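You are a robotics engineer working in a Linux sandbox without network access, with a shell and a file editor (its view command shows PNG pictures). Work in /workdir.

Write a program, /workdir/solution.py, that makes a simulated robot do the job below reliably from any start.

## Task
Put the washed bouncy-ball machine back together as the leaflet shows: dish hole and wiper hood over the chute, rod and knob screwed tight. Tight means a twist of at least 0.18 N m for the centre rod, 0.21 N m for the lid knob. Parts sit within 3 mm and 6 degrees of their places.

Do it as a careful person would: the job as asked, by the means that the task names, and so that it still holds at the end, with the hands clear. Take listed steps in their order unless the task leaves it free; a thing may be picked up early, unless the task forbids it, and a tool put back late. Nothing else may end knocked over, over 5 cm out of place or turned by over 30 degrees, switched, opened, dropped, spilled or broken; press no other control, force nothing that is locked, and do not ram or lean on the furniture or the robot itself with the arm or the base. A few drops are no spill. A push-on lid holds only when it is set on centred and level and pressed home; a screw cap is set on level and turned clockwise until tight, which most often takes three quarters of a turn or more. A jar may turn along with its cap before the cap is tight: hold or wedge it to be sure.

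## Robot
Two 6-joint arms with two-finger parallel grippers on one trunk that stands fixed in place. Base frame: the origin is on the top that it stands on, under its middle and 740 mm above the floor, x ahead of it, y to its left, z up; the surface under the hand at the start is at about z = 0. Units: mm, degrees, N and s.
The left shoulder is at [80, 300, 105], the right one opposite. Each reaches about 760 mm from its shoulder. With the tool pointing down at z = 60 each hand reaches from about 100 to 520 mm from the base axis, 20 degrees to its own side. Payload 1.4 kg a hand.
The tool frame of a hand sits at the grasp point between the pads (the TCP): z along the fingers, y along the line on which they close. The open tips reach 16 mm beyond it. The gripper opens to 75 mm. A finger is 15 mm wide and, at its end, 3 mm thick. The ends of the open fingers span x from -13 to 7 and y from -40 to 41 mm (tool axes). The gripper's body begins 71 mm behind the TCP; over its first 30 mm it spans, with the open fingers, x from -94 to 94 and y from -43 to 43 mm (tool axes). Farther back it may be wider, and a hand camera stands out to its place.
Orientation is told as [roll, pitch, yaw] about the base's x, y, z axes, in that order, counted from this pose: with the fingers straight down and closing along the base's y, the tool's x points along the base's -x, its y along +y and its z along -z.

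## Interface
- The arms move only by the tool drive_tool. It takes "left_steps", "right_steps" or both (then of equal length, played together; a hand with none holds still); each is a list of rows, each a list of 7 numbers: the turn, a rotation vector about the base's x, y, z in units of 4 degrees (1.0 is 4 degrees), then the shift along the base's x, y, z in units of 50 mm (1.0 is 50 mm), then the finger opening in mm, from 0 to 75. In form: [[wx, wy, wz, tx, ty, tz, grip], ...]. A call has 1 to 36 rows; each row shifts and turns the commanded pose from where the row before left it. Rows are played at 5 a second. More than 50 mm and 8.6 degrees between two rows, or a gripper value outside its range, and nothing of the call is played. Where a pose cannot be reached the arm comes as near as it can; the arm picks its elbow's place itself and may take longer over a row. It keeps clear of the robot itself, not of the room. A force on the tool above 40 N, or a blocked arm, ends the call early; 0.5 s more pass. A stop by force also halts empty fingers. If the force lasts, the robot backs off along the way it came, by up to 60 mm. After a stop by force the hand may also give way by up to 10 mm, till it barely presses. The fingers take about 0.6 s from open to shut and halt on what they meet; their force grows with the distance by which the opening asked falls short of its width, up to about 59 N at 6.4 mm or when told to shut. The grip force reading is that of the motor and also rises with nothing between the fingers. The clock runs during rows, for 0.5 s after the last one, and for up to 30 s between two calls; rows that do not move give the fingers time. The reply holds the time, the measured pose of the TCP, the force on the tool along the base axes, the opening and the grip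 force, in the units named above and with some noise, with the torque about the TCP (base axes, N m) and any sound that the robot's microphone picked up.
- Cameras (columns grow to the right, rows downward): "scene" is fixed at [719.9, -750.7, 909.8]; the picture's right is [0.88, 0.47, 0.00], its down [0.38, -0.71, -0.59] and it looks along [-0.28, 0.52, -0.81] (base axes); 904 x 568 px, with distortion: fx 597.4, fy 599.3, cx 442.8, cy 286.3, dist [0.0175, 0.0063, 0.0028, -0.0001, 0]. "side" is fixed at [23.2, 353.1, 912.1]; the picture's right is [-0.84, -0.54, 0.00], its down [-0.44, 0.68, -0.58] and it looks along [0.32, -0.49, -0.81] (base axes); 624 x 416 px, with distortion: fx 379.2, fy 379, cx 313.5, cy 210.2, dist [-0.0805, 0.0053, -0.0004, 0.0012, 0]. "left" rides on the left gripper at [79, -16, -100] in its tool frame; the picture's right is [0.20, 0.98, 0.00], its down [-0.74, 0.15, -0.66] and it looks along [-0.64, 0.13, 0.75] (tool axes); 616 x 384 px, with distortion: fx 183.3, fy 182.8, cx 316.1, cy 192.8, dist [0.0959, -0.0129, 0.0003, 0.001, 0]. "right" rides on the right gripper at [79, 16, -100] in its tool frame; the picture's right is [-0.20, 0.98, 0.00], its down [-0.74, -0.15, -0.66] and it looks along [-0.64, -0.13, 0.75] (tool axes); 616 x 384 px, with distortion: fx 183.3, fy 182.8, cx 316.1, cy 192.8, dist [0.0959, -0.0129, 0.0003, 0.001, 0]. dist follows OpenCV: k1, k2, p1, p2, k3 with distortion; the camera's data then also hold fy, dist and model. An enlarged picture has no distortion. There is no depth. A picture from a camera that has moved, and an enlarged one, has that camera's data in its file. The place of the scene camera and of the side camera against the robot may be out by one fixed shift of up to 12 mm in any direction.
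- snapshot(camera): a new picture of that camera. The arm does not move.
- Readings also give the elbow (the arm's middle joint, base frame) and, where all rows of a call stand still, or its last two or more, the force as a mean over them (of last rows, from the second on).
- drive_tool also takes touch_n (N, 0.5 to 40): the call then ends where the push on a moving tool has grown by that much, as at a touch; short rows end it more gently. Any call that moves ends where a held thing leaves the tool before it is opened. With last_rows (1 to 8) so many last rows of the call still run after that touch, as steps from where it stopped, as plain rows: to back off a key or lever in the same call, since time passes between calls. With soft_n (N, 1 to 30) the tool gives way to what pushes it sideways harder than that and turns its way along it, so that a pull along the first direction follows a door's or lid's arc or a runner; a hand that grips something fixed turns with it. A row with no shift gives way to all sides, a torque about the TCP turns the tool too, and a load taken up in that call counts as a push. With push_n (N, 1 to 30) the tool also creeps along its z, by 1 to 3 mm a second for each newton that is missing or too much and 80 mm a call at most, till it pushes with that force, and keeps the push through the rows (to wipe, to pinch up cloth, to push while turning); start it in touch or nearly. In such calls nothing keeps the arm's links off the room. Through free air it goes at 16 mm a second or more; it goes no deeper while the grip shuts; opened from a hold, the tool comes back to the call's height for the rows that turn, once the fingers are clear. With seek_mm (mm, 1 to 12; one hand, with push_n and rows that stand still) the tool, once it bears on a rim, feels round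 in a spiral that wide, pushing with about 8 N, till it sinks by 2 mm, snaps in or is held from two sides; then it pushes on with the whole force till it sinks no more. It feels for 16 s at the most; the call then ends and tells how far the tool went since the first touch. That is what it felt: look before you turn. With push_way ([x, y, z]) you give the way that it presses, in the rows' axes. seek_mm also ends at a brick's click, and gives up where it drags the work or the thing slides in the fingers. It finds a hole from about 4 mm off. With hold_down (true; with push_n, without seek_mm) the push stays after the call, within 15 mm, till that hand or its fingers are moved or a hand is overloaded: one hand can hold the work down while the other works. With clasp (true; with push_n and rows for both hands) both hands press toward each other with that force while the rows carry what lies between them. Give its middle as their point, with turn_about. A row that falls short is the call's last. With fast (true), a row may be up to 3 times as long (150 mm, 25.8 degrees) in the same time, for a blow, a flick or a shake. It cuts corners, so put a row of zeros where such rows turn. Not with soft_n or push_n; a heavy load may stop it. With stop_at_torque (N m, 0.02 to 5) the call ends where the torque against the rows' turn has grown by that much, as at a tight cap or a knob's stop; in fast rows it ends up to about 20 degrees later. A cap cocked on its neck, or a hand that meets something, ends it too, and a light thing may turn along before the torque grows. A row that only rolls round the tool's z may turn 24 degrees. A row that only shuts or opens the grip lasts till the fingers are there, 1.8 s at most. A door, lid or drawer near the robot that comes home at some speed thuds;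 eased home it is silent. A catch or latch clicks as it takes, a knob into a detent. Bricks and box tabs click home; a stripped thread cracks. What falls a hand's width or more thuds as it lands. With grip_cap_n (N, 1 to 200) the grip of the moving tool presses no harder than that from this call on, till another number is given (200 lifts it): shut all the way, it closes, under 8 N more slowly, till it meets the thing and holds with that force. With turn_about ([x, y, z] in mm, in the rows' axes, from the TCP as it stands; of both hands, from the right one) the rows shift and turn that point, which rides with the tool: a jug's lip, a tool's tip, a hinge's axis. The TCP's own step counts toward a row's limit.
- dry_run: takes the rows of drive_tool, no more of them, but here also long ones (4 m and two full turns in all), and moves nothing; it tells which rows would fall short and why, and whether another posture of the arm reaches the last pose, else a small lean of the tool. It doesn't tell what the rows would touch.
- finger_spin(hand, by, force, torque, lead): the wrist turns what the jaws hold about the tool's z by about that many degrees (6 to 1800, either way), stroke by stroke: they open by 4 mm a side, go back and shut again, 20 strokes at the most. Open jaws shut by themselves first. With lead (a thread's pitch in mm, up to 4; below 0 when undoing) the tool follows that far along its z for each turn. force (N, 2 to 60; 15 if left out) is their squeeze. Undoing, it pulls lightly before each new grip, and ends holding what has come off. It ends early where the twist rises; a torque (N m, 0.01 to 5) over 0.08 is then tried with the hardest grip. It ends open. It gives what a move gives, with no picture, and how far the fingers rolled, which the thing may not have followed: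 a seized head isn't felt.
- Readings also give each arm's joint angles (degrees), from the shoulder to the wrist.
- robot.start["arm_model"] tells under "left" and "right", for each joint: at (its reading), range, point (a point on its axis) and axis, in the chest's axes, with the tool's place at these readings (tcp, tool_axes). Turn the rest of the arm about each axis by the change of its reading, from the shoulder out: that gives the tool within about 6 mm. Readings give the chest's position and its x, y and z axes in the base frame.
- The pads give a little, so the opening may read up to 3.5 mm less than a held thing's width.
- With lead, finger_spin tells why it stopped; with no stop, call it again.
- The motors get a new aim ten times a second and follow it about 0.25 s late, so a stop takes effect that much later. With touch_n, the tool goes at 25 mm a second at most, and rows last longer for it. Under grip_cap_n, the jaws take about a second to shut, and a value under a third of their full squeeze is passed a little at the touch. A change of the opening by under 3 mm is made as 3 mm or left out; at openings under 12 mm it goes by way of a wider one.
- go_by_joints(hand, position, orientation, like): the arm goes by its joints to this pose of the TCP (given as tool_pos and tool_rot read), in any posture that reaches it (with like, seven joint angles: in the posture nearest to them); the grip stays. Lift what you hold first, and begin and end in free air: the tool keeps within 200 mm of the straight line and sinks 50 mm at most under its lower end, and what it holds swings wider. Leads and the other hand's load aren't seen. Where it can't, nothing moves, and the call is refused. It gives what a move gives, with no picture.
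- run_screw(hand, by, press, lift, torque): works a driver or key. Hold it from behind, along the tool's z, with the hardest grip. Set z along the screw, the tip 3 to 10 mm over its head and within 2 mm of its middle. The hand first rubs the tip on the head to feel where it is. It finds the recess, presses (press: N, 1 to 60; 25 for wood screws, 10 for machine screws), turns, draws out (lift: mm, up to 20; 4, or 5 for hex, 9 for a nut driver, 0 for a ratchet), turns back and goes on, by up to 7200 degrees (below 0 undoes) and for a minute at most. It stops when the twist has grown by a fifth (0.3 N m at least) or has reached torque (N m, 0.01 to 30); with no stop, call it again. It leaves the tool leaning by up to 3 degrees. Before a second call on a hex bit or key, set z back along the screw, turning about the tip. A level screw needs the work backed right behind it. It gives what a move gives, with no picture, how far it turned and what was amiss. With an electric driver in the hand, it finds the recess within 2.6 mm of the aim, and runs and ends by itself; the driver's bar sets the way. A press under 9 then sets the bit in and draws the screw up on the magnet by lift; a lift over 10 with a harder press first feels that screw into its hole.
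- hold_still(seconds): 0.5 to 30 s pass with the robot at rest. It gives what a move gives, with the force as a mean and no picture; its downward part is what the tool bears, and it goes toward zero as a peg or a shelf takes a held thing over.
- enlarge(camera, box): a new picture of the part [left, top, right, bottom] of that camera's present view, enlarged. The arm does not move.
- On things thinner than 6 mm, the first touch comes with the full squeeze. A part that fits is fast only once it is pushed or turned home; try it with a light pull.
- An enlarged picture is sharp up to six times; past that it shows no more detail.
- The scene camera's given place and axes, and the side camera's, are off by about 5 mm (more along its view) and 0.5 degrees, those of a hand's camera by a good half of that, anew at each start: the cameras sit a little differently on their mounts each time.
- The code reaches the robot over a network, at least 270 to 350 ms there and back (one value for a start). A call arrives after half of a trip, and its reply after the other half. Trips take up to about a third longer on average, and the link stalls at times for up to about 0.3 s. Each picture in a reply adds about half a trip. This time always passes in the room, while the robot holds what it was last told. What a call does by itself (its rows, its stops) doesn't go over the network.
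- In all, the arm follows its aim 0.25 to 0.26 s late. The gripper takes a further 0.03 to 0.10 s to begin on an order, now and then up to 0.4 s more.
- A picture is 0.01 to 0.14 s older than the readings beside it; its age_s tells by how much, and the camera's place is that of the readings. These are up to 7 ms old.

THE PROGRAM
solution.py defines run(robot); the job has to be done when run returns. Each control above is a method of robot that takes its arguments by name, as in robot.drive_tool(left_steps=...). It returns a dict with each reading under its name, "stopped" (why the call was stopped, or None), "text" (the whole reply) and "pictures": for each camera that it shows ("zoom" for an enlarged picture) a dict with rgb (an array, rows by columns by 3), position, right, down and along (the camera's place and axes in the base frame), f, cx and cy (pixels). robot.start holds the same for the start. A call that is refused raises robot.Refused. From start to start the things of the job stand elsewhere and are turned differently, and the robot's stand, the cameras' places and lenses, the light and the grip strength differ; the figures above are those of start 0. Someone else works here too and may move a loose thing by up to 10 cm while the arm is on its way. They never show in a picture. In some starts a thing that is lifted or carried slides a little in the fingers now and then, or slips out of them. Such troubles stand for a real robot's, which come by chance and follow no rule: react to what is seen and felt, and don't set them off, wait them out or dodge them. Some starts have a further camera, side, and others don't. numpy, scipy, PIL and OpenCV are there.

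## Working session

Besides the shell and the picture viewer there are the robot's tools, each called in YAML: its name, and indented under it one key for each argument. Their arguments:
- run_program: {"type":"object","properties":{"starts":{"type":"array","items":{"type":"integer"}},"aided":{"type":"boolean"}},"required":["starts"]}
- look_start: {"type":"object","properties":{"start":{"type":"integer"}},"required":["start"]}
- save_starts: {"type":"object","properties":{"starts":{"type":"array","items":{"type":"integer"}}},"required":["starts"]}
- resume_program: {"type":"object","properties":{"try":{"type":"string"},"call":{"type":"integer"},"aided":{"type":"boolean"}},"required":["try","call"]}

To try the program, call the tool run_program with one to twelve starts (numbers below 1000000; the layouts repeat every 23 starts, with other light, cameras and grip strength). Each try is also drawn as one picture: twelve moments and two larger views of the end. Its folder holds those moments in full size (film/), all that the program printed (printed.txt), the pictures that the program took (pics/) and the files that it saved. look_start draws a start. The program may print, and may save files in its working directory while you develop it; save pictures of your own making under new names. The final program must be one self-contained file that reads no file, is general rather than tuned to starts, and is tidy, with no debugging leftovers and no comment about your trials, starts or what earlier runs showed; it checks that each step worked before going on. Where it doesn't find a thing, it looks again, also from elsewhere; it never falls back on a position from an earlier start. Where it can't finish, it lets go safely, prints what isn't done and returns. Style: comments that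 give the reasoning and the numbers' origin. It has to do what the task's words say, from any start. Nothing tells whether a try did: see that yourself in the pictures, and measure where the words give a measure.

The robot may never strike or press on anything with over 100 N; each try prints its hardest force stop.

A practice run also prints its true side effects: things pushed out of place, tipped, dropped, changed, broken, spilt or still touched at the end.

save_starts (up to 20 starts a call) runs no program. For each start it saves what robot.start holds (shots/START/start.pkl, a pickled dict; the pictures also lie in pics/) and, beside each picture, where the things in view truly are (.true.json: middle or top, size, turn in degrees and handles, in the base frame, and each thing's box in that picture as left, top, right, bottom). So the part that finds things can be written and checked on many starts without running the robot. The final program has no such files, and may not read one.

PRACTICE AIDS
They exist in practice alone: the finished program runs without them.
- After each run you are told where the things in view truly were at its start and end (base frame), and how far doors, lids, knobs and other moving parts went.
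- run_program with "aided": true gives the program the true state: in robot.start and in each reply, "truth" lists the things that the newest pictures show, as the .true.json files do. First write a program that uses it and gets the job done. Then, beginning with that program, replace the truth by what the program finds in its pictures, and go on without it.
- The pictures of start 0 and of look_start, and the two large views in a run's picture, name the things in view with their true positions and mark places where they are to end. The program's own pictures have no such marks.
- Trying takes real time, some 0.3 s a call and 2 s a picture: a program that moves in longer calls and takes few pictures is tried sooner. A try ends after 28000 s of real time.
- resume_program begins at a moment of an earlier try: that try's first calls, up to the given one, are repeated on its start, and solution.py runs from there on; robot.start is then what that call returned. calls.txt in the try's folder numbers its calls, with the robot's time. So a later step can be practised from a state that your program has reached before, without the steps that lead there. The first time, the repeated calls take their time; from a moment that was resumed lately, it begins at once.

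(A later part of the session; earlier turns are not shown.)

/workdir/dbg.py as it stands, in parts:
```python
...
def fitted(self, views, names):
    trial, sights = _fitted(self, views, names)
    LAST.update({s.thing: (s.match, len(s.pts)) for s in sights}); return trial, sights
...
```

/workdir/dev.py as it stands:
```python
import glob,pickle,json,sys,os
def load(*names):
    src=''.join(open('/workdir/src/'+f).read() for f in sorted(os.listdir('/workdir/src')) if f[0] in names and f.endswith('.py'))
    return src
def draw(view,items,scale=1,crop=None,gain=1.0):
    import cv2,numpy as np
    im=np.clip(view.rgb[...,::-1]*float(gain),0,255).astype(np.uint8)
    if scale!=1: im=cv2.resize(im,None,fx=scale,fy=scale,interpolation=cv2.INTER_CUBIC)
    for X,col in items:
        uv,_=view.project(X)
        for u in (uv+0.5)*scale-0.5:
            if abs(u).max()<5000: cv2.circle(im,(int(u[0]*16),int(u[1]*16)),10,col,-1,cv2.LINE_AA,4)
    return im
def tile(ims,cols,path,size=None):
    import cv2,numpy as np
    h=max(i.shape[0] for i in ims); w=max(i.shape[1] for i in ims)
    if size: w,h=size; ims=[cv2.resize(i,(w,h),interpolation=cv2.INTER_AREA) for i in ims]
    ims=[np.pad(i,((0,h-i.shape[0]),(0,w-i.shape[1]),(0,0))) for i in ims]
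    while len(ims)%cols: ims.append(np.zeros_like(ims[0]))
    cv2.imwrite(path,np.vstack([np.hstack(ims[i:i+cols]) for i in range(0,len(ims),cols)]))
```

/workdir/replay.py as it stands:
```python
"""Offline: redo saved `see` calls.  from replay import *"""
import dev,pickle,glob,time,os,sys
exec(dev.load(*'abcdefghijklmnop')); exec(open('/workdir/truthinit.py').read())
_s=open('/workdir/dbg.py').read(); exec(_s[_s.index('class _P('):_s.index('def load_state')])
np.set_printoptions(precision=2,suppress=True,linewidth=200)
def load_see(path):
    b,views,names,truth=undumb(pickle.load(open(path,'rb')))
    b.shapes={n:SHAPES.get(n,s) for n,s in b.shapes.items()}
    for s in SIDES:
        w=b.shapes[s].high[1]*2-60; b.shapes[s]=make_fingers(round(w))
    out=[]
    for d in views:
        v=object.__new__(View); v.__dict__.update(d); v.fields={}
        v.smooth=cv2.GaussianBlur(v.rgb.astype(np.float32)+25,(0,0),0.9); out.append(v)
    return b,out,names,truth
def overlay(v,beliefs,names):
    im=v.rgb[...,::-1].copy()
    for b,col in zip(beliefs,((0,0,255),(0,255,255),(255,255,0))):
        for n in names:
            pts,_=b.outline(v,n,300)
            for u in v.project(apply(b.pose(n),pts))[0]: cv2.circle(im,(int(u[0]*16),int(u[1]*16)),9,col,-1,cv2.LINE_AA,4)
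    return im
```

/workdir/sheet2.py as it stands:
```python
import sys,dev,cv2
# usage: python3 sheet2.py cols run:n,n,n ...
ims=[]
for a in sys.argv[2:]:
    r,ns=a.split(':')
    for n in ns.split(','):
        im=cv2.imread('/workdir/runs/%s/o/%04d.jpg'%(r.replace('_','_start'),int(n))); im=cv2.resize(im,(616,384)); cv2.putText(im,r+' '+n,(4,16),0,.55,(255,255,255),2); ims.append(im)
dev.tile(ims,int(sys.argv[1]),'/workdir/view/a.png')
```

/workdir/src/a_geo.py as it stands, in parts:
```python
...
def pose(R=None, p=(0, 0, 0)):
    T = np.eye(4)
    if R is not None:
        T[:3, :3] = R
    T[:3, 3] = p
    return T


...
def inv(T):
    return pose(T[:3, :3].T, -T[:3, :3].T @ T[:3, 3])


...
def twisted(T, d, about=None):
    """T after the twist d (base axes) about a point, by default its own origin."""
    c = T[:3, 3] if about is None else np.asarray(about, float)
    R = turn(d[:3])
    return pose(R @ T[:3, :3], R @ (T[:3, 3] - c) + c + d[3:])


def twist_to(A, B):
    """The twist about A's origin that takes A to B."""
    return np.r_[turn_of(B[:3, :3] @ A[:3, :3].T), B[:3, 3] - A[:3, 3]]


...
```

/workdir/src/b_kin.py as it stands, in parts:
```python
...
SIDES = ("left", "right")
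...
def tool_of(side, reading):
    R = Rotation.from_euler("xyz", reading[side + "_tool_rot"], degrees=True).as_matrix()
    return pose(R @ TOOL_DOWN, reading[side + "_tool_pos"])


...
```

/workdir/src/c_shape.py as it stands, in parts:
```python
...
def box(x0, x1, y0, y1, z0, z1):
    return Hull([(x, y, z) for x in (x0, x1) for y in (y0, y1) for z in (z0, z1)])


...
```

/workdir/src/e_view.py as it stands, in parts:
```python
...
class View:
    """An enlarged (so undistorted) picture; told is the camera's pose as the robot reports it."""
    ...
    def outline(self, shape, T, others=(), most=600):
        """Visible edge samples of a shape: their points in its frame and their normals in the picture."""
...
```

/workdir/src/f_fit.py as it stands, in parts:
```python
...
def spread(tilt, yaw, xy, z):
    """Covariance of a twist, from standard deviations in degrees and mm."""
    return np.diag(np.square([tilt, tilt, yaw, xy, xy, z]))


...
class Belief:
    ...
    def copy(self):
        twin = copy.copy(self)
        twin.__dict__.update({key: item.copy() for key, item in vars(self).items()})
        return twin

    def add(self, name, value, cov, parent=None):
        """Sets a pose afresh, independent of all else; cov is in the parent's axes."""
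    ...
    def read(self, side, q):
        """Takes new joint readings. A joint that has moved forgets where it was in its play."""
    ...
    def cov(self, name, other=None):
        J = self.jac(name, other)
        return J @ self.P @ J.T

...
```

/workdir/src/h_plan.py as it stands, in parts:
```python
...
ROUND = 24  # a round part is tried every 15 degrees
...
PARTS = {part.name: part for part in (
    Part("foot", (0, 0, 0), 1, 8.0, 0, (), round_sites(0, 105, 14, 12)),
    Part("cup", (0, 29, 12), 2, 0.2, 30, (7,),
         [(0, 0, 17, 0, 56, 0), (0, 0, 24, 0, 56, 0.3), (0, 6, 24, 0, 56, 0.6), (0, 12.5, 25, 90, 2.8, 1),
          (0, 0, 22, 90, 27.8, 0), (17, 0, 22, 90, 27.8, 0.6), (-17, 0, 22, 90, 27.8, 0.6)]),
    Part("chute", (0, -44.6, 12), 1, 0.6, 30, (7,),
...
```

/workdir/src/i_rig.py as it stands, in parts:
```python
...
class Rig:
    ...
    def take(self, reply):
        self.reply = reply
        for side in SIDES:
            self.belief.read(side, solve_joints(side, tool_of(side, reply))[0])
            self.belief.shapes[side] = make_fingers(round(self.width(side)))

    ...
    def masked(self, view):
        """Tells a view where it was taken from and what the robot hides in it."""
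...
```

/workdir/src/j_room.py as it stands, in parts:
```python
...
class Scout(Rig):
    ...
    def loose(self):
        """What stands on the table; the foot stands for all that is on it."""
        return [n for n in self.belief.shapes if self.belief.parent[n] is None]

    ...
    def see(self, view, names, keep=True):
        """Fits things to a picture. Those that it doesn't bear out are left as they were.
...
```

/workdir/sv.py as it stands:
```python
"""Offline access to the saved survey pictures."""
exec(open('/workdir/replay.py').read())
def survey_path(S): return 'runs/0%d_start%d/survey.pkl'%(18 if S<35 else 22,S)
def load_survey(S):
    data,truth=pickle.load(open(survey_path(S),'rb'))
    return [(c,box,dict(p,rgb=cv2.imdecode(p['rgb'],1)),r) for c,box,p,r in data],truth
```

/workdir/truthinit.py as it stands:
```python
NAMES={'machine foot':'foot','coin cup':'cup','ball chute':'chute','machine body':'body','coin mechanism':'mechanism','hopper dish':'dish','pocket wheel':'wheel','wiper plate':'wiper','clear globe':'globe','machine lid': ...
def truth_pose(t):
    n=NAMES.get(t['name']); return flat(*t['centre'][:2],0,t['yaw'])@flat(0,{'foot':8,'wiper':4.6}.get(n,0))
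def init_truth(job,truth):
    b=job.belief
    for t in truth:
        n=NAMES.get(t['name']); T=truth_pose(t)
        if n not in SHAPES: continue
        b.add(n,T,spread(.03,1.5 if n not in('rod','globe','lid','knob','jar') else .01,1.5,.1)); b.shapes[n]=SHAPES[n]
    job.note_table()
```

```bash
cd /workdir; head -12 runs/022_start45/log.txt | cut -c1-200; ls runs/022_start45 runs/022_start45/film; cat > /tmp/t.py <<'E'
exec(open('sv.py').read())
data,truth=load_survey(45)
ims=[p['rgb'][...,::-1] for c,box,p,r in data if box[0]==0 and box[1]==0 and box[2]>600 and c in('scene','side')]
ims=[cv2.resize(i,(904,568)) for i in ims]
cv2.imwrite('view/a.png',np.vstack(ims))
E
python3 - < /tmp/t.py
```

```text
  #1 t3 driv l n13  [395.5, 296.1, 248.0] F [0.9, 0.2, 0.4] M [-0.01, 0.0, 0.0] w 75.0  
  #2 t8 driv l n17  [151.0, 394.5, 362.5] F [0.9, -0.6, 0.3] M [0.03, -0.01, 0.12] w 75.0  
  #3 t11 driv r n12  [399.7, -297.7, 248.1] F [1.3, 1.0, 1.6] M [-0.01, 0.05, 0.02] w 75.0  
  #4 t15 driv r n17  [152.4, -392.4, 361.5] F [0.7, 0.0, -0.7] M [-0.02, -0.04, -0.05] w 75.0  
  #25 t29 driv l n10  [224.6, 462.0, 278.8] F [-2.1, 1.4, -1.0] M [-0.02, 0.0, -0.1] w 75.0  
  #33 t36 driv l n13  [290.9, 300.5, 279.0] F [0.8, 1.2, 0.8] M [0.01, 0.06, -0.06] w 75.0  
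  #41 t43 driv l n14  [211.0, 122.0, 278.7] F [-0.6, -1.2, -2.3] M [0.02, -0.01, 0.03] w 75.0  
  #49 t52 driv l n24  [150.3, 393.5, 359.1] F [2.0, -0.3, 0.9] M [0.01, 0.11, 0.06] w 75.0  
  #50 t55 driv r n10  [222.2, -464.1, 280.8] F [0.8, -1.8, 3.7] M [0.06, 0.04, -0.02] w 75.0  
  #58 t62 driv r n13  [293.4, -300.1, 278.5] F [0.2, -0.3, -1.1] M [0.01, -0.04, -0.02] w 75.0  
  #66 t70 driv r n14  [207.8, -121.7, 280.7] F [1.0, 0.0, 0.6] M [-0.01, -0.02, -0.01] w 75.0  
  #74 t79 driv r n24  [152.3, -393.0, 360.5] F [0.0, -1.4, 1.2] M [-0.01, -0.02, -0.01] w 75.0  
runs/022_start45:
calls.txt
film
film.png
lags.pkl
log.txt
o
pics
printed.txt
solution.py
state_start.pkl
survey.pkl
v

runs/022_start45/film:
00_0s.png
01_20s.png
02_36s.png
03_63s.png
04_87s.png
05_114s.png
06_137s.png
07_163s.png
08_192s.png
09_238s.png
10_278s.png
11_322s.png
```

View /workdir/view/a.png

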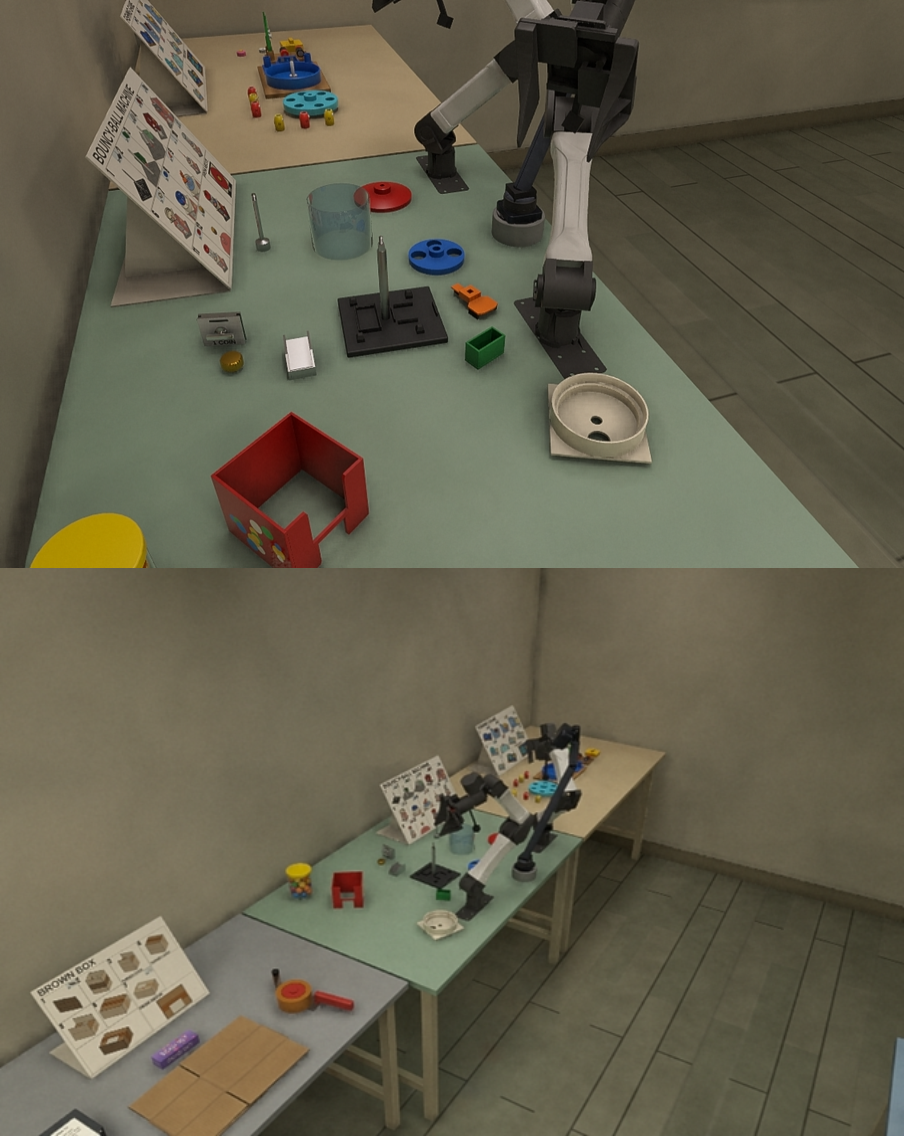

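```bash
cd /workdir; cat > /tmp/t.py <<'E'
exec(open('sv.py').read())
import sys
class R: pass
def rig_for(data):
    c,box,p,r=data[0]
    R.start=dict(r,pictures={})
    for c,box,p,r in data:
        if c not in R.start['pictures']: R.start['pictures'][c]=p
    j=Scout(R)
    for c,box,p,r in data:
        if c in SIDES and box[0]==0 and box[2]>600: j.belief.add(c+' eye',inv(tool_of(c,r))@View(c,p).told,spread(.2,.2,3.2,3.2),c)
    return j
for S in map(int,os.environ['S'].split()):
    data,truth=load_survey(S); j=rig_for(data); init_truth(j,truth.values())
    for n in j.loose(): j.belief.add(n,j.belief.value[n],spread(.03,.3 if n in PARTS and PARTS[n].fold!=ROUND else .01,.4,.1))
    b0=j.belief
    for c,box,p,r in data:
        if c in SIDES and box[0]==0 and box[2]>600:
            j.belief=b0.copy(); j.take(r); v=j.masked(View(c+' eye',p))
            names=sorted([n for n in j.loose() if n!='jar'],key=lambda n:-len(j.belief.outline(v,n,200)[0]))
            t,s=j.belief.fitted([v],names); good=[x for x in s if x.match>.6 and len(x.pts)>60]; bad=[x for x in s if x.match<.45 and len(x.pts)>60]
            if len(good)<2: continue
            d=twist_to(j.belief.pose(v.camera),t.pose(v.camera)); Rt=j.belief.pose(c)[:3,:3]
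            print(S,c[0],np.round(j.belief.q[c][[0,4,5]],1),Rt.T@d[:3],Rt.T@d[3:],'sd',np.sqrt(np.diag(t.cov(v.camera)))[[2,5]],len(good),len(bad))
E
(S="45 40 35 36 37" python3 - < /tmp/t.py > /tmp/a1 2>&1 & S="23 24 25 26 27" python3 - < /tmp/t.py > /tmp/a2 2>&1; wait); cat /tmp/a1 /tmp/a2
```

```text
45 l [0.3 0.2 0.1] [-0.56 -2.38 -0.98] [ 5.1  -3.37 -7.25] sd [0.05 0.37] 6 0
45 l [-49.6   0.2   0.2] [-1.12 -1.78 -0.43] [  1.12 -12.98  -4.21] sd [0.05 0.4 ] 8 0
45 r [-0.4 -0.4  0.1] [ 0.72  0.82 -2.43] [ 4.72 -1.33 -0.78] sd [0.06 0.57] 5 0
45 r [50.3  0.1  0.3] [ 1.38  1.31 -2.79] [ 2.63 -4.63 -0.14] sd [0.03 0.35] 11 0
40 l [0.4 0.3 0. ] [-2.69 -0.73  0.55] [ 2.24 -2.2  -2.37] sd [0.07 0.62] 4 0
40 l [-50.1  -0.   -0.2] [-3.17 -0.06  0.81] [-1.88 -1.68  0.22] sd [0.04 0.38] 11 0
40 r [0.8 0.7 0.7] [-0.85 -2.55 -1.53] [ 4.86 -1.91 -5.  ] sd [0.06 0.58] 5 0
40 r [50.   0.1 -0.1] [-0.62 -2.74 -1.93] [ 4.24  5.98 -1.31] sd [0.04 0.43] 10 0
35 l [ 0.2  0.1 -0.1] [-1.52 -1.52  2.95] [11.41  3.61 -4.79] sd [0.07 0.9 ] 5 0
35 l [-49.8  -0.   -0.2] [-1.58 -0.04  3.01] [-0.15  3.   -2.73] sd [0.04 0.66] 10 0
35 r [-45.2  -0.5  -0.4] [0.41 0.4  3.64] [-4.17  2.24  3.72] sd [0.08 0.62] 3 0
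35 r [-0.1 -0.1 -0.3] [0.91 0.42 3.64] [-4.36  4.12  0.97] sd [0.06 0.36] 7 0
35 r [50.1  0.1  0.1] [1.19 0.02 3.32] [0.52 4.34 2.97] sd [0.05 0.46] 9 0
36 l [45.2  0.4  0.3] [-0.38  0.23 -3.8 ] [  1.46 -10.19  -4.09] sd [0.09 0.54] 3 0
36 l [ 0.3  0.5 -0. ] [-0.63  0.21 -3.61] [ 2.32 -9.05 -3.69] sd [0.04 0.43] 6 0
36 l [-50.   -0.   -0.1] [-0.45  0.57 -3.66] [ 2.46 -7.59 -5.04] sd [0.05 0.38] 8 0
36 r [-0.2 -0.4  0.2] [-0.47  3.76  5.41] [-5.1   8.91  1.48] sd [0.07 0.6 ] 2 0
36 r [49.3 -0.4 -0.4] [0.25 4.23 4.81] [ 3.38  0.25 -1.21] sd [0.03 0.42] 12 0
37 l [ 0.2  0.  -0.2] [ 0.25  2.28 -1.7 ] [-0.78 -1.78  0.55] sd [0.07 0.44] 6 0
37 l [-50.    0.   -0.1] [-0.05  2.65 -1.46] [ 3.24  3.19 -1.37] sd [0.04 0.36] 11 0
37 r [-0.7 -0.8 -0.4] [0.79 5.32 2.76] [-6.    4.3   3.67] sd [0.04 0.56] 7 0
37 r [49.9 -0.2 -0.1] [1.   5.36 2.38] [  3.91 -10.8    0.73] sd [0.03 0.35] 8 0
23 l [0.5 0.4 0.1] [0.29 0.47 1.1 ] [ 5.81  2.96 -8.86] sd [0.05 0.66] 6 0
23 l [-49.5   0.3   0.2] [-0.48  0.77  1.49] [ 4.13  3.01 -4.51] sd [0.04 0.55] 10 0
23 r [-45.   -0.2   0.1] [-3.01  2.48  0.84] [ 7.49  4.27 -2.11] sd [0.1  1.17] 5 0
23 r [-0.5 -0.2  0. ] [-2.28  2.3   0.64] [ 6.14 -1.1  -1.69] sd [0.04 0.38] 9 0
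23 r [49.7 -0.2 -0.3] [-1.67  2.87  0.25] [10.3  -5.37 -2.69] sd [0.04 0.36] 11 0
24 l [-0.  -0.2 -0.5] [-0.67 -2.75 -0.22] [ 8.5  -3.86 -8.01] sd [0.08 0.8 ] 5 0
24 l [-49.7  -0.    0.2] [-1.12 -2.14 -0.01] [  2.67 -12.65  -3.39] sd [0.04 0.38] 11 0
24 r [-0.4 -0.3 -0.2] [-2.8   1.11 -0.39] [ 0.7  -0.98 -0.76] sd [0.05 0.56] 5 0
24 r [50.   0.1  0.1] [-2.53  1.62 -0.74] [ 3.84 -6.14 -2.36] sd [0.04 0.33] 9 0
25 l [0.4 0.1 0.2] [-1.49  0.91  2.16] [-2.7   3.92  2.15] sd [0.08 0.62] 4 0
25 l [-50.   -0.    0.1] [-1.57  1.04  2.16] [-1.81  9.46  5.86] sd [0.04 0.31] 12 0
25 r [-45.3  -1.5  -0.6] [ 0.02  0.3  -2.06] [-0.13 -6.9  -4.32] sd [0.17 0.79] 2 0
25 r [-0.2  0.3  0.1] [ 0.6  -0.09 -2.51] [-1.29 -2.97 -4.02] sd [0.07 0.62] 4 0
25 r [49.7 -0.1  0.2] [ 1.48  0.02 -2.87] [-2.24 -0.95 -1.2 ] sd [0.04 0.36] 9 0
26 l [-0.2 -0.1 -0.4] [ 0.27 -0.24 -2.17] [ 3.63 -6.62 -5.65] sd [0.06 0.4 ] 4 0
26 l [-50.   -0.   -0.1] [-0.19  0.3  -1.99] [ 2.93 -8.2  -4.72] sd [0.04 0.4 ] 8 0
26 r [0.3 0.8 0.2] [-0.92 -0.95 -0.37] [ 4.26 -3.13 -3.75] sd [0.07 0.61] 5 0
26 r [50.1  0.   0.4] [-0.51 -0.88 -0.42] [4.83 2.94 0.25] sd [0.03 0.39] 11 0
27 l [0.3 0.3 0.3] [-0.26  0.19  7.6 ] [ 4.45 11.97 -3.51] sd [0.07 0.67] 5 0
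27 l [-49.8   0.1   0.1] [-0.79  0.96  7.61] [ 0.22 13.47  0.81] sd [0.03 0.35] 11 0
27 r [-44.2   2.4   0.9] [-0.47  4.02 -0.64] [ 0.74 10.04  1.98] sd [0.07 0.56] 5 0
27 r [-1.2 -1.6 -0.4] [-0.01  3.76 -0.5 ] [-4.17 -0.74  3.3 ] sd [0.04 0.43] 9 0
27 r [49.6 -0.5 -0.3] [ 0.18  3.53 -0.78] [  1.57 -12.4    0.21] sd [0.04 0.46] 8 0
```

```bash
cd /workdir; cat > /tmp/t.py <<'E'
exec(open('replay.py').read())
b,(v,),names,truth=load_see('runs/022_start45/v/0079.pkl')
T=b.pose(v.camera); Rt=b.pose('left')[:3,:3]
t,s=b.fitted([v],names); d=twist_to(v.told,t.pose(v.camera)); print(Rt.T@d[:3],Rt.T@d[3:])
c=b.copy(); c.add(v.camera,twisted(v.told,np.r_[Rt@[-.4,-2.5,-1.2],Rt@[6,0,-8]]),spread(.3,.3,3,3))
t2,s=c.fitted([v],names);d=twist_to(v.told,t2.pose(v.camera)); print(Rt.T@d[:3],Rt.T@d[3:])
print([(x.thing,round(x.match,2),len(x.pts)) for x in s if len(x.pts)])
v.rgb=np.clip(v.rgb*1.7,0,255).astype(np.uint8)
cv2.imwrite('view/a.png',np.vstack([cv2.resize(overlay(v,[x],names)[:220,:400],None,fx=3,fy=3,interpolation=cv2.INTER_CUBIC) for x in (c,t2)]))
E
python3 - < /tmp/t.py
```

```text
[-0.01 -2.84 -5.76] [  5.45   2.9  -10.35]
[-1.52 -2.03 -2.62] [ -8.74  -1.54 -24.87]
[('chute', 0.49, 317), ('body', 0.31, 487), ('mechanism', 0.64, 477), ('jar', 0.27, 434), ('knob', 0.55, 156), ('leaflet', 0.51, 98)]
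```

View /workdir/view/a.png

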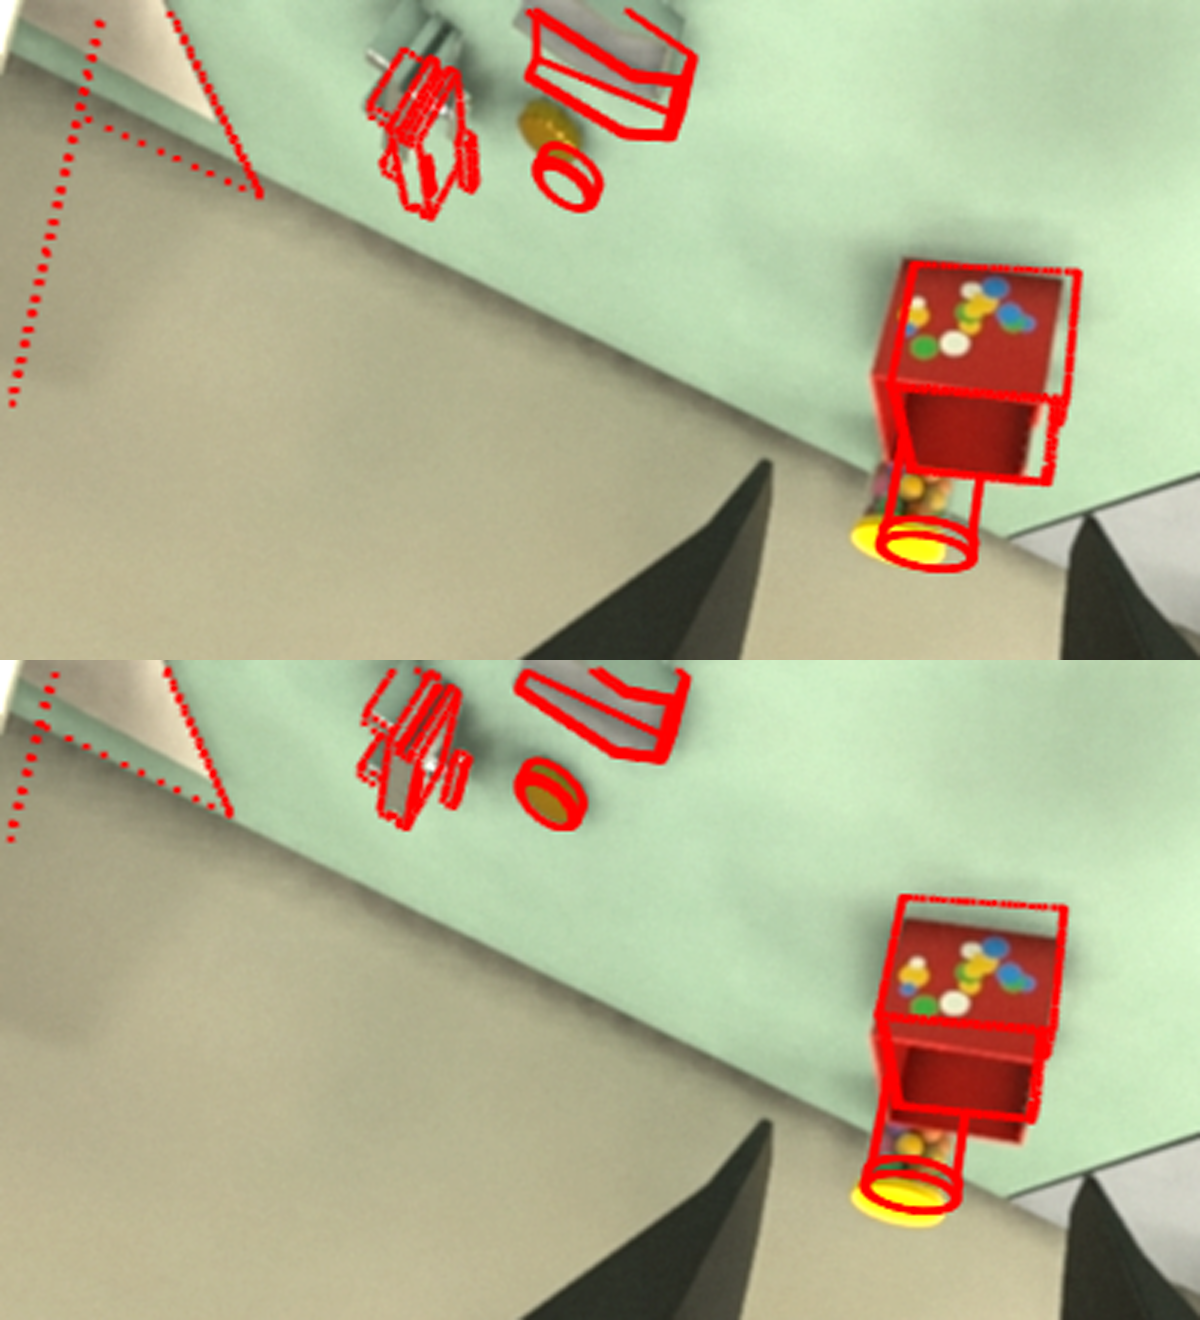

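```bash
cd /workdir; cat >> sv.py <<'E'
class R: pass
def rig_for(data, cls=None):
    c,box,p,r=data[0]
    R.start=dict(r,pictures={})
    for c,box,p,r in data:
        if c not in R.start['pictures']: R.start['pictures'][c]=p
    j=(cls or Scout)(R)
    for c,box,p,r in data:
        if c in SIDES and box[0]==0 and box[2]>600: j.belief.add(c+' eye',inv(tool_of(c,r))@View(c,p).told,spread(.2,.2,3.2,3.2),c)
    return j
E
cat > /tmp/t.py <<'E'
exec(open('sv.py').read())
data,truth=load_survey(45); j=rig_for(data); init_truth(j,truth.values())
L=[d for d in data if d[0]=='left']
ims=[]
for k in (14,7,0,1,2,3):
    c,box,p,r=L[k]; j.take(r); v=j.masked(View(c+' eye',p))
    names=sorted([n for n in j.loose()],key=lambda n:-len(j.belief.outline(v,n,200)[0]))
    if k>6: j.see(v,names)
    ims.append(overlay(v,[j.belief],names))
cv2.imwrite('view/a.png',np.vstack([np.hstack(ims[i:i+2]) for i in (0,2,4)]))
E
python3 - < /tmp/t.py
```

```text
(no output)
```

View /workdir/view/a.png

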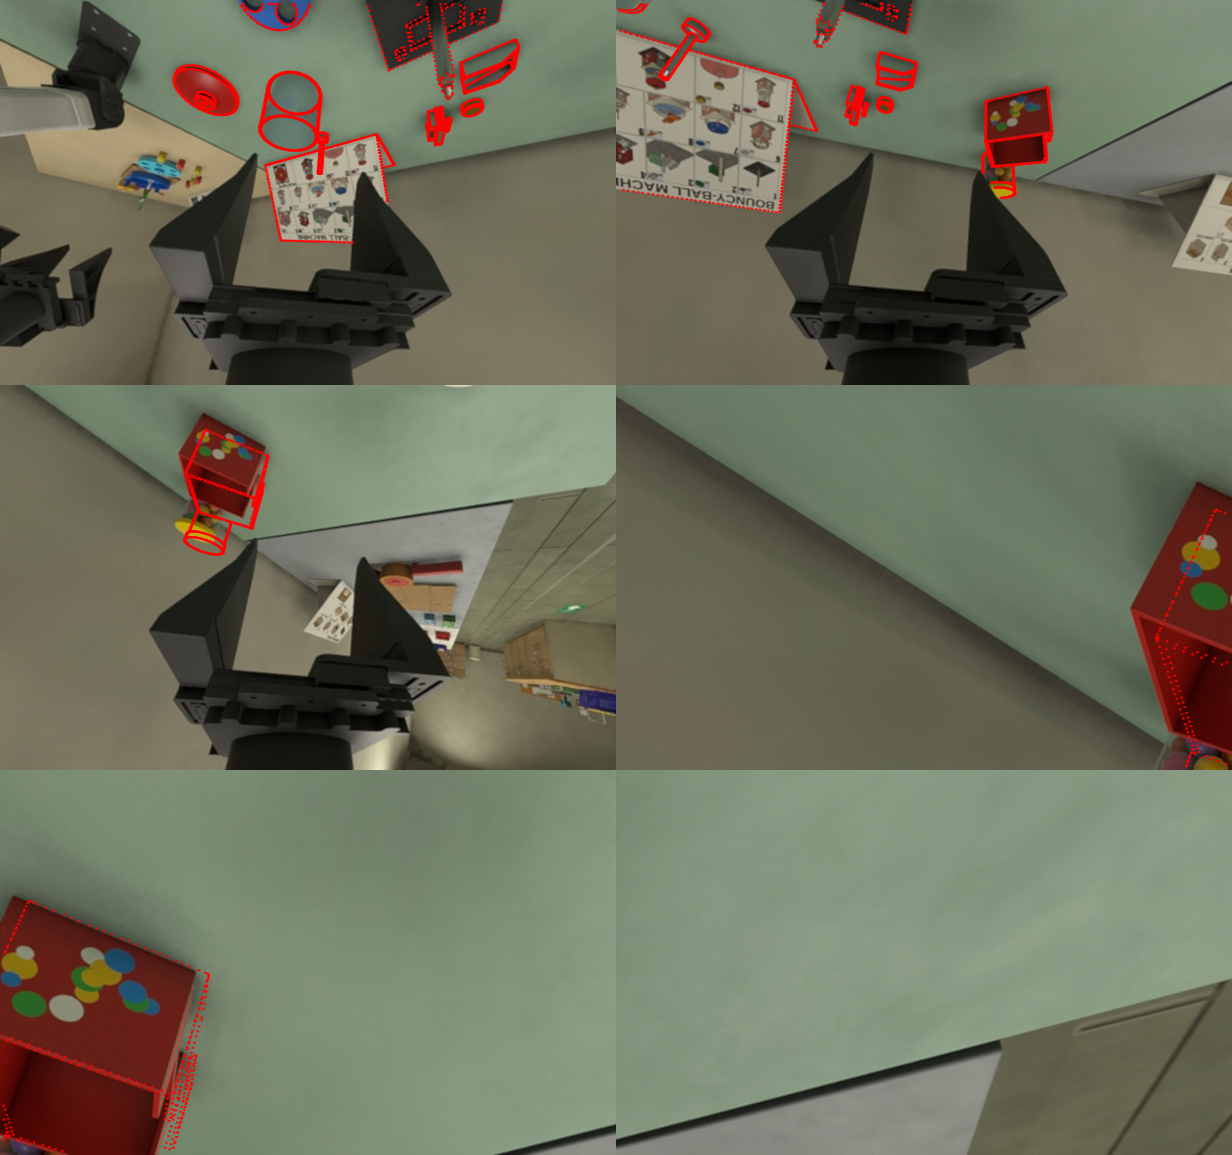

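```bash
cd /workdir; grep -nE '^(>> (plan |pick|insert|release|put_down|tighten|recover|FIND)|!!|<<|==|   leg|   [a-z]+ TRUE)' runs/022_start42/log.txt | cut -c1-150 | tail -12;  sed -n '/>> put_down #2[4-9]/,$p' runs/022_start42/log.txt | cut -c1-220 | head -50
```

```text
228:   chute TRUE [ 0.8 -0.9  0.5] yaw 0 tilt 1 (#241)
229:>> release #241 chute
235:   chute TRUE [ 0.8 -0.9  0.5] yaw 0 tilt 0 (#246)
236:== state chute at call 246
237:>> plan #246 body
238:   leg left lean 20 low 76 w 3.4 to [ 135. -150.]
240:>> pick #247 body
256:>> put_down #261 body
271:>> plan #273 body
272:   leg right lean 36 low 76 w 3.4 to seat
276:>> pick #276 body
280:>> FIND(truth) body
>> put_down #261 body
>> approach #261 left  
  #262 t505 driv l n6  [472.6, 132.5, 146.1] F [-2.5, 1.7, -5.6] M [0.09, 0.12, -0.02] w 3.2  
  #263 t514 driv l n36  [259.4, -19.9, 305.3] F [0.9, 2.4, -5.3] M [0.16, -0.12, -0.04] w 3.2  
  #264 t517 driv l n12  [168.4, -67.1, 294.7] F [-0.7, 1.2, -4.4] M [0.06, -0.14, -0.02] w 3.2  
 see #265 left 0.5s  
  #266 t522 driv l n13  [185.8, -144.9, 145.5] F [1.2, 0.0, 3.2] M [0.03, 0.13, -0.06] w 3.2  
 see #267 left 0.0s body 0.80/509 err[-1.1 -2.2 -1.7] yaw0.6 tilt1.1/1.0 
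  #268 t525 driv l n12  [191.2, -145.3, 135.2] F [4.2, 4.7, 10.7] M [-0.17, 0.89, -0.35] w 4.0  
  #269 t527 driv l n3  [195.6, -147.6, 121.7] F [6.3, 7.4, 14.4] M [-0.26, 1.36, -0.53] w 6.5  
  #270 t528 driv l n4  [196.8, -147.4, 121.9] F [3.6, 7.6, 11.1] M [-0.28, 1.21, -0.4] w 6.3  
  #271 t531 driv l n3  [190.0, -137.0, 133.0] F [2.3, -0.5, 2.2] M [0.01, 0.07, 0.01] w 21.3  
     TEXT left hand out of reach, approached as far as the arm can: row 1 (row 1: the arm can't take that pose from this posture; short by 0.0 mm and 5.0 degrees)
  #272 t534 driv l n10  [195.1, -153.0, 124.5] F [-1.6, 3.9, -1.8] M [0.02, -0.01, 0.0] w 21.3  
 see #273 left 0.8s body!! 0.22/481 err[  0.9 -18.  -24. ] yaw7.6 tilt0.0/24.0 
>> plan #273 body
   leg right lean 36 low 76 w 3.4 to seat
  #274 t538 driv l n6  [196.2, -156.5, 194.8] F [0.4, -1.1, -1.4] M [0.02, -0.1, -0.01] w 21.3  
  #275 t546 driv l n36  [162.5, 394.4, 365.5] F [-1.1, 0.1, 4.8] M [-0.02, 0.09, 0.0] w 21.3  
  #276 t548 driv l n5  [151.7, 394.4, 363.2] F [-0.4, 1.2, 0.4] M [-0.01, -0.05, 0.04] w 21.3  
>> pick #276 body
>> approach #276 right  body
  #277 t555 driv r n33  [202.4, -150.8, 194.7] F [-1.1, -0.6, 0.0] M [-0.04, -0.02, -0.03] w 21.5  
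 see #278 right 0.8s body!! 0.33/544 err[ -2.1 -18.  -22. ] yaw9.6 tilt0.0/31.0 
>> FIND(truth) body
   moved by [ 2.11 17.95  0.  ] {'name': 'machine body', 'centre': [147.0, -135.0, 72.0], 'size': [112.0, 112.0, 100.0], 'yaw': 171.0, 'tilt': 31, 'foot_top_z': [0.0, 143.0], 'n': 282}
Traceback (most recent call last):
  File "solution.py", line 1959, in run
    job.install(part)
    ~~~~~~~~~~~^^^^^^
  File "solution.py", line 1740, in install
    self.pick(leg)
    ~~~~~~~~~^^^^^
  File "solution.py", line 1840, in g
    try: r = f(self, *a, **k)
             ~^^^^^^^^^^^^^^^
  File "solution.py", line 1528, in pick
    self.approach(side, lambda: tool(1), name)
    ~~~~~~~~~~~~~^^^^^^^^^^^^^^^^^^^^^^^^^^^^^
  File "solution.py", line 1840, in g
    try: r = f(self, *a, **k)
             ~^^^^^^^^^^^^^^^
  File "solution.py", line 1415, in approach
    self.find(name)
    ~~~~~~~~~^^^^^^
  File "solution.py", line 1913, in truth_find
    if t['tilt'] > 3 or t['foot_top_z'][0] > 3: raise RuntimeError('tumbled ' + name)
                                                ^^^^^^^^^^^^^^^^^^^^^^^^^^^^^^^^^^^^^
RuntimeError: tumbled body
```

```bash
cd /workdir; sed -n '/>> insert #102/,/>> recover #176/p' runs/022_start43/log.txt | cut -c1-200 | head -48; grep -E '^(>> (pick|put_down|tighten|recover|FIND)|!!|<<|==|   leg|   [a-z]+ TRUE)' runs/022_start43/log.txt | cut -c1-100 | tr '\n' '|' | cut -c1-1800
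```

```text
>> insert #102 cup
>> approach #102 left  foot
  #103 t153 driv l n11  [419.5, -162.9, 227.3] F [2.1, -3.6, 1.0] M [-0.03, 0.01, 0.0] w 54.9  
  #104 t158 driv l n21  [208.0, -71.4, 225.8] F [0.3, -1.8, 1.0] M [-0.04, 0.03, -0.03] w 54.9  
 see #105 left 0.2s foot 0.74/254 TRUE [ 35.3  19.7 170.1] yaw -1 tilt 5 (#105) BELIEF [ 36.   18.9 172.7   0.2  -0.6   0.6]
 see #106 left 0.3s glob 0.48/69; jar!! 0.40/495 
  #107 t164 driv l n18  [216.5, -111.3, 87.5] F [-0.5, 0.3, 0.5] M [0.02, 0.05, 0.01] w 54.9  
 see #108 left 0.3s cup 0.83/214; foot 0.57/455 TRUE [-1.3  6.2 31.1] yaw -1 tilt 4 (#108) BELIEF [-2.6  2.1 32.9 -1.4 -1.3  1. ]
  #109 t166 driv l n4  [220.3, -109.1, 83.2] F [0.3, 1.2, 0.0] M [-0.04, 0.02, -0.01] w 54.9  
  #110 t169 driv l n10  [218.8, -110.1, 68.2] F [-0.9, -0.3, 0.5] M [0.05, -0.02, 0.01] w 54.9  
 see #111 left 0.3s cup 0.83/334; foot 0.62/310 TRUE [ 1.   4.4 13.1] yaw 0 tilt 3 (#111) BELIEF [ 0.9  0.9 13.5  0.1  2.1 -0.2]
  #112 t173 driv l n10  [219.0, -109.0, 64.4] F [-0.2, -1.7, 1.9] M [0.09, 0.04, -0.01] w 54.9  
 see #113 left 0.2s cup 0.84/206; foot 0.48/295 TRUE [2.2 2.6 9.1] yaw 1 tilt 4 (#113) BELIEF [ 2.2 -1.9  9.8  0.4  0.3 -0.4]
  #114 t177 driv l n11  [214.9, -109.6, 65.1] F [0.8, -1.2, 0.3] M [0.05, 0.04, -0.04] w 54.9  
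 see #115 left 0.2s cup 0.84/204; foot 0.52/290 TRUE [1.8 5.5 9.1] yaw 1 tilt 5 (#115) BELIEF [ 1.4  1.5 10.1  0.3  0.4 -0.3]
  #116 t180 driv l n11  [215.7, -111.4, 65.9] F [-0.8, -1.8, 0.3] M [0.07, 0.06, 0.0] w 54.9  
 see #117 left 0.3s cup 0.84/335; foot 0.51/296 TRUE [-0.2  5.3 10.1] yaw 0 tilt 5 (#117) BELIEF [-0.5 -0.5 10.9 -0.4 -0.3  0.1]
  #118 t183 driv l n3  [215.7, -110.4, 64.9] F [0.1, -0.7, 0.4] M [0.03, 0.05, -0.02] w 54.9  
  #119 t184 driv l n3  [215.8, -110.2, 64.8] F [-0.1, -1.4, 3.6] M [0.18, 0.11, -0.01] w 54.9  
>> sway #119 cup   
  #120 t190 driv l n28  [217.4, -111.0, 62.6] F [0.3, -2.8, 2.6] M [0.1, 0.0, -0.04] w 54.9  
  #121 t193 driv l n10  [216.9, -107.4, 68.7] F [-0.3, 0.2, -0.5] M [0.02, -0.03, -0.01] w 54.9  
 see #122 left 0.5s cup 0.83/335; foot 0.52/323 TRUE [ 3.9  4.8 13.1] yaw 1 tilt 5 (#122) BELIEF [ 4.1 -0.9 13.7 -0.3 -0.3 -0.8]
  #123 t197 driv l n10  [216.0, -108.8, 68.9] F [0.8, -0.1, 1.2] M [-0.01, 0.01, 0.01] w 54.9  
 see #124 left 0.2s cup 0.81/208; foot 0.55/312 TRUE [ 2.9  4.7 13.1] yaw 1 tilt 5 (#124) BELIEF [ 2.2 -0.3 14.3  0.4 -0.3 -0.1]
  #125 t201 driv l n10  [215.6, -111.9, 67.5] F [-0.2, -0.2, 0.7] M [0.03, -0.05, 0.02] w 54.9  
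 see #126 left 0.3s cup 0.84/339; foot 0.57/303 TRUE [-0.2  5.3 12.1] yaw 1 tilt 5 (#126) BELIEF [-1.3  0.3 12.8  0.1 -0.2  0.5]
  #127 t204 driv l n10  [216.1, -111.3, 65.9] F [0.8, -0.8, 1.1] M [0.02, 0.01, 0.04] w 54.9  
 see #128 left 0.3s cup 0.82/208; foot 0.50/297 TRUE [-0.2  5.3 10.1] yaw 1 tilt 5 (#128) BELIEF [-0.8 -0.4 11.3 -0.  -0.1  0. ]
  #129 t206 driv l n3  [215.7, -110.9, 64.7] F [-0.1, -0.1, 3.0] M [0.07, 0.13, -0.02] w 54.9  
  #130 t208 driv l n3  [216.7, -111.3, 64.6] F [0.0, -2.1, 4.3] M [0.18, 0.11, -0.06] w 54.9  
>> sway #130 cup   
  #131 t214 driv l n28  [218.1, -111.8, 58.2] F [0.8, -1.7, -0.7] M [0.02, -0.09, -0.05] w 54.9  
  #132 t216 driv l n3  [218.2, -111.4, 57.0] F [-0.3, -2.4, 2.4] M [0.09, 0.13, -0.02] w 54.9  
  #133 t217 driv l n3  [218.0, -111.5, 56.7] F [0.9, 2.3, 1.3] M [0.04, 0.06, -0.07] w 54.9  
>> sway #133 cup   
  #134 t223 driv l n28  [217.7, -111.6, 56.5] F [0.7, -1.6, 1.9] M [-0.01, -0.04, -0.1] w 54.9  
>> sway #134 cup   
  #135 t230 driv l n28  [217.9, -111.7, 56.0] F [0.8, 0.8, 2.9] M [0.01, 0.0, -0.04] w 54.9  
 see #136 left 0.2s cup 0.83/245; foot 0.58/246 TRUE [0.2 2.3 1.1] yaw 1 tilt 5 (#136) BELIEF [-0.3 -4.2  1.4  0.2 -4.5  0.1]
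  #137 t234 driv l n11  [215.6, -109.8, 70.0] F [-0.5, 0.8, -1.3] M [-0.07, -0.04, 0.04] w 54.9  
 see #138 left 0.6s cup 0.79/349; foot 0.60/303 TRUE [ 0.5  8.4 14.1] yaw 0 tilt 1 (#138) BELIEF [ 0.3  6.9 12.3 -1.1  2.4 -0.5]
  #139 t238 driv l n10  [220.3, -111.1, 68.9] F [-0.7, 0.0, 0.3] M [0.0, 0.03, -0.01] w 54.9  
 see #140 left 0.3s cup 0.80/349; foot 0.58/302 TRUE [ 0.2  2.3 13.1] yaw 1 tilt 3 (#140) BELIEF [-0.3 -0.6 11.7 -0.2  0.2  0.1]
  #141 t241 driv l n10  [219.4, -109.7, 66.7] F [0.0, -0.5, 0.1] M [0.03, 0.02, 0.01] w 54.9  
 see #142 left 0.3s cup 0.82/349; foot 0.53/281 TRUE [ 2.2  2.6 11.1] yaw 1 tilt 3 (#142) BELIEF [ 1.6  0.1  9.6 -0.2  0.4 -0.2]
  #143 t245 driv l n11  [219.0, -109.6, 67.9] F [-0.5, 2.3, -0.4] M [-0.04, 0.02, 0.03] w 54.9  
 see #144 left 0.4s cup 0.82/349; foot 0.59/301 TRUE [ 2.1  3.6 12.1] yaw 2 tilt 3 (#144) BELIEF [ 1.3  0.6 10.8  0.1  0.3  0. ]
== state start at call 88|   leg left lean 44 low 17 w 56 to seat|>> pick #88 cup|!! TROUBLE in insert: Trouble("the cup doesn't go in")|>> recover #176 cup|   leg left lean 44 low 17 w 56 to seat|<< insert [-0.15 -0.54  0.1  -0.7   0.17 -0.06]|   cup TRUE [-0.4 -0.8  0.1] yaw 0 tilt 0 (#213)|   cup TRUE [-0.4 -0.8  0.1] yaw 0 tilt 0 (#220)|== state cup at call 220|   leg left lean 20 low 12 w 38 to [120.  75.]|>> pick #220 chute|>> put_down #234 chute|   leg right lean 0 low 17 w 38 to seat|>> pick #252 chute|>> FIND(truth) lid|>> FIND(truth) rod|!! TROUBLE in approach: Moved('a part')|   leg right lean 0 low 17 w 38 to seat|>> pick #266 chute|>> FIND(truth) lid|>> FIND(truth) rod|!! TROUBLE in approach: Moved('a part')|   leg right lean 0 low 17 w 38 to seat|>> pick #280 chute|>> FIND(truth) lid|!! TROUBLE in approach: Moved('a part')|   leg right lean 0 low 17 w 38 to seat|>> pick #287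 chute|>> FIND(truth) lid|>> FIND(truth) rod|!! TROUBLE in approach: Moved('a part')|   leg right lean 0 low 17 w 38 to seat|>> pick #299 chute|>> FIND(truth) lid|>> FIND(truth) rod|!! TROUBLE in approach: Moved('a part')|   leg right lean 0 low 17 w 38 to seat|>> pick #311 chute|>> FIND(truth) lid|>> FIND(truth) rod|!! TROUBLE in approach: Moved('a part')|   leg right lean 0 low 17 w 38 to seat|>> pick #323 chute|>> FIND(truth) lid|>> FIND(truth) rod|!! TROUBLE in approach: Moved('a part')|   leg right lean 0 low 17 w 38 to seat|>> pick #335 chute|>> FIND(truth) lid|>> FIND(truth) rod|!! TROUBLE in approach: Moved('a part')|   leg right lean 0 low 17 w 38 to seat|>> pick #347 chute|>> FIND(truth) lid|>> FIND(truth) rod|!! TROUBLE in approach: Moved('a part')|   leg right lean 0 low 17 w 38 to seat|>> pick #359 chute|>> FIND(truth) lid|>> FIND(truth) rod|!! TROUBLE in approach: Moved('a
```

```bash
cd /workdir; python3 sheet2.py 2 022_42:265,267,273,278 022_43:117,126
```

```text
(no output)
```

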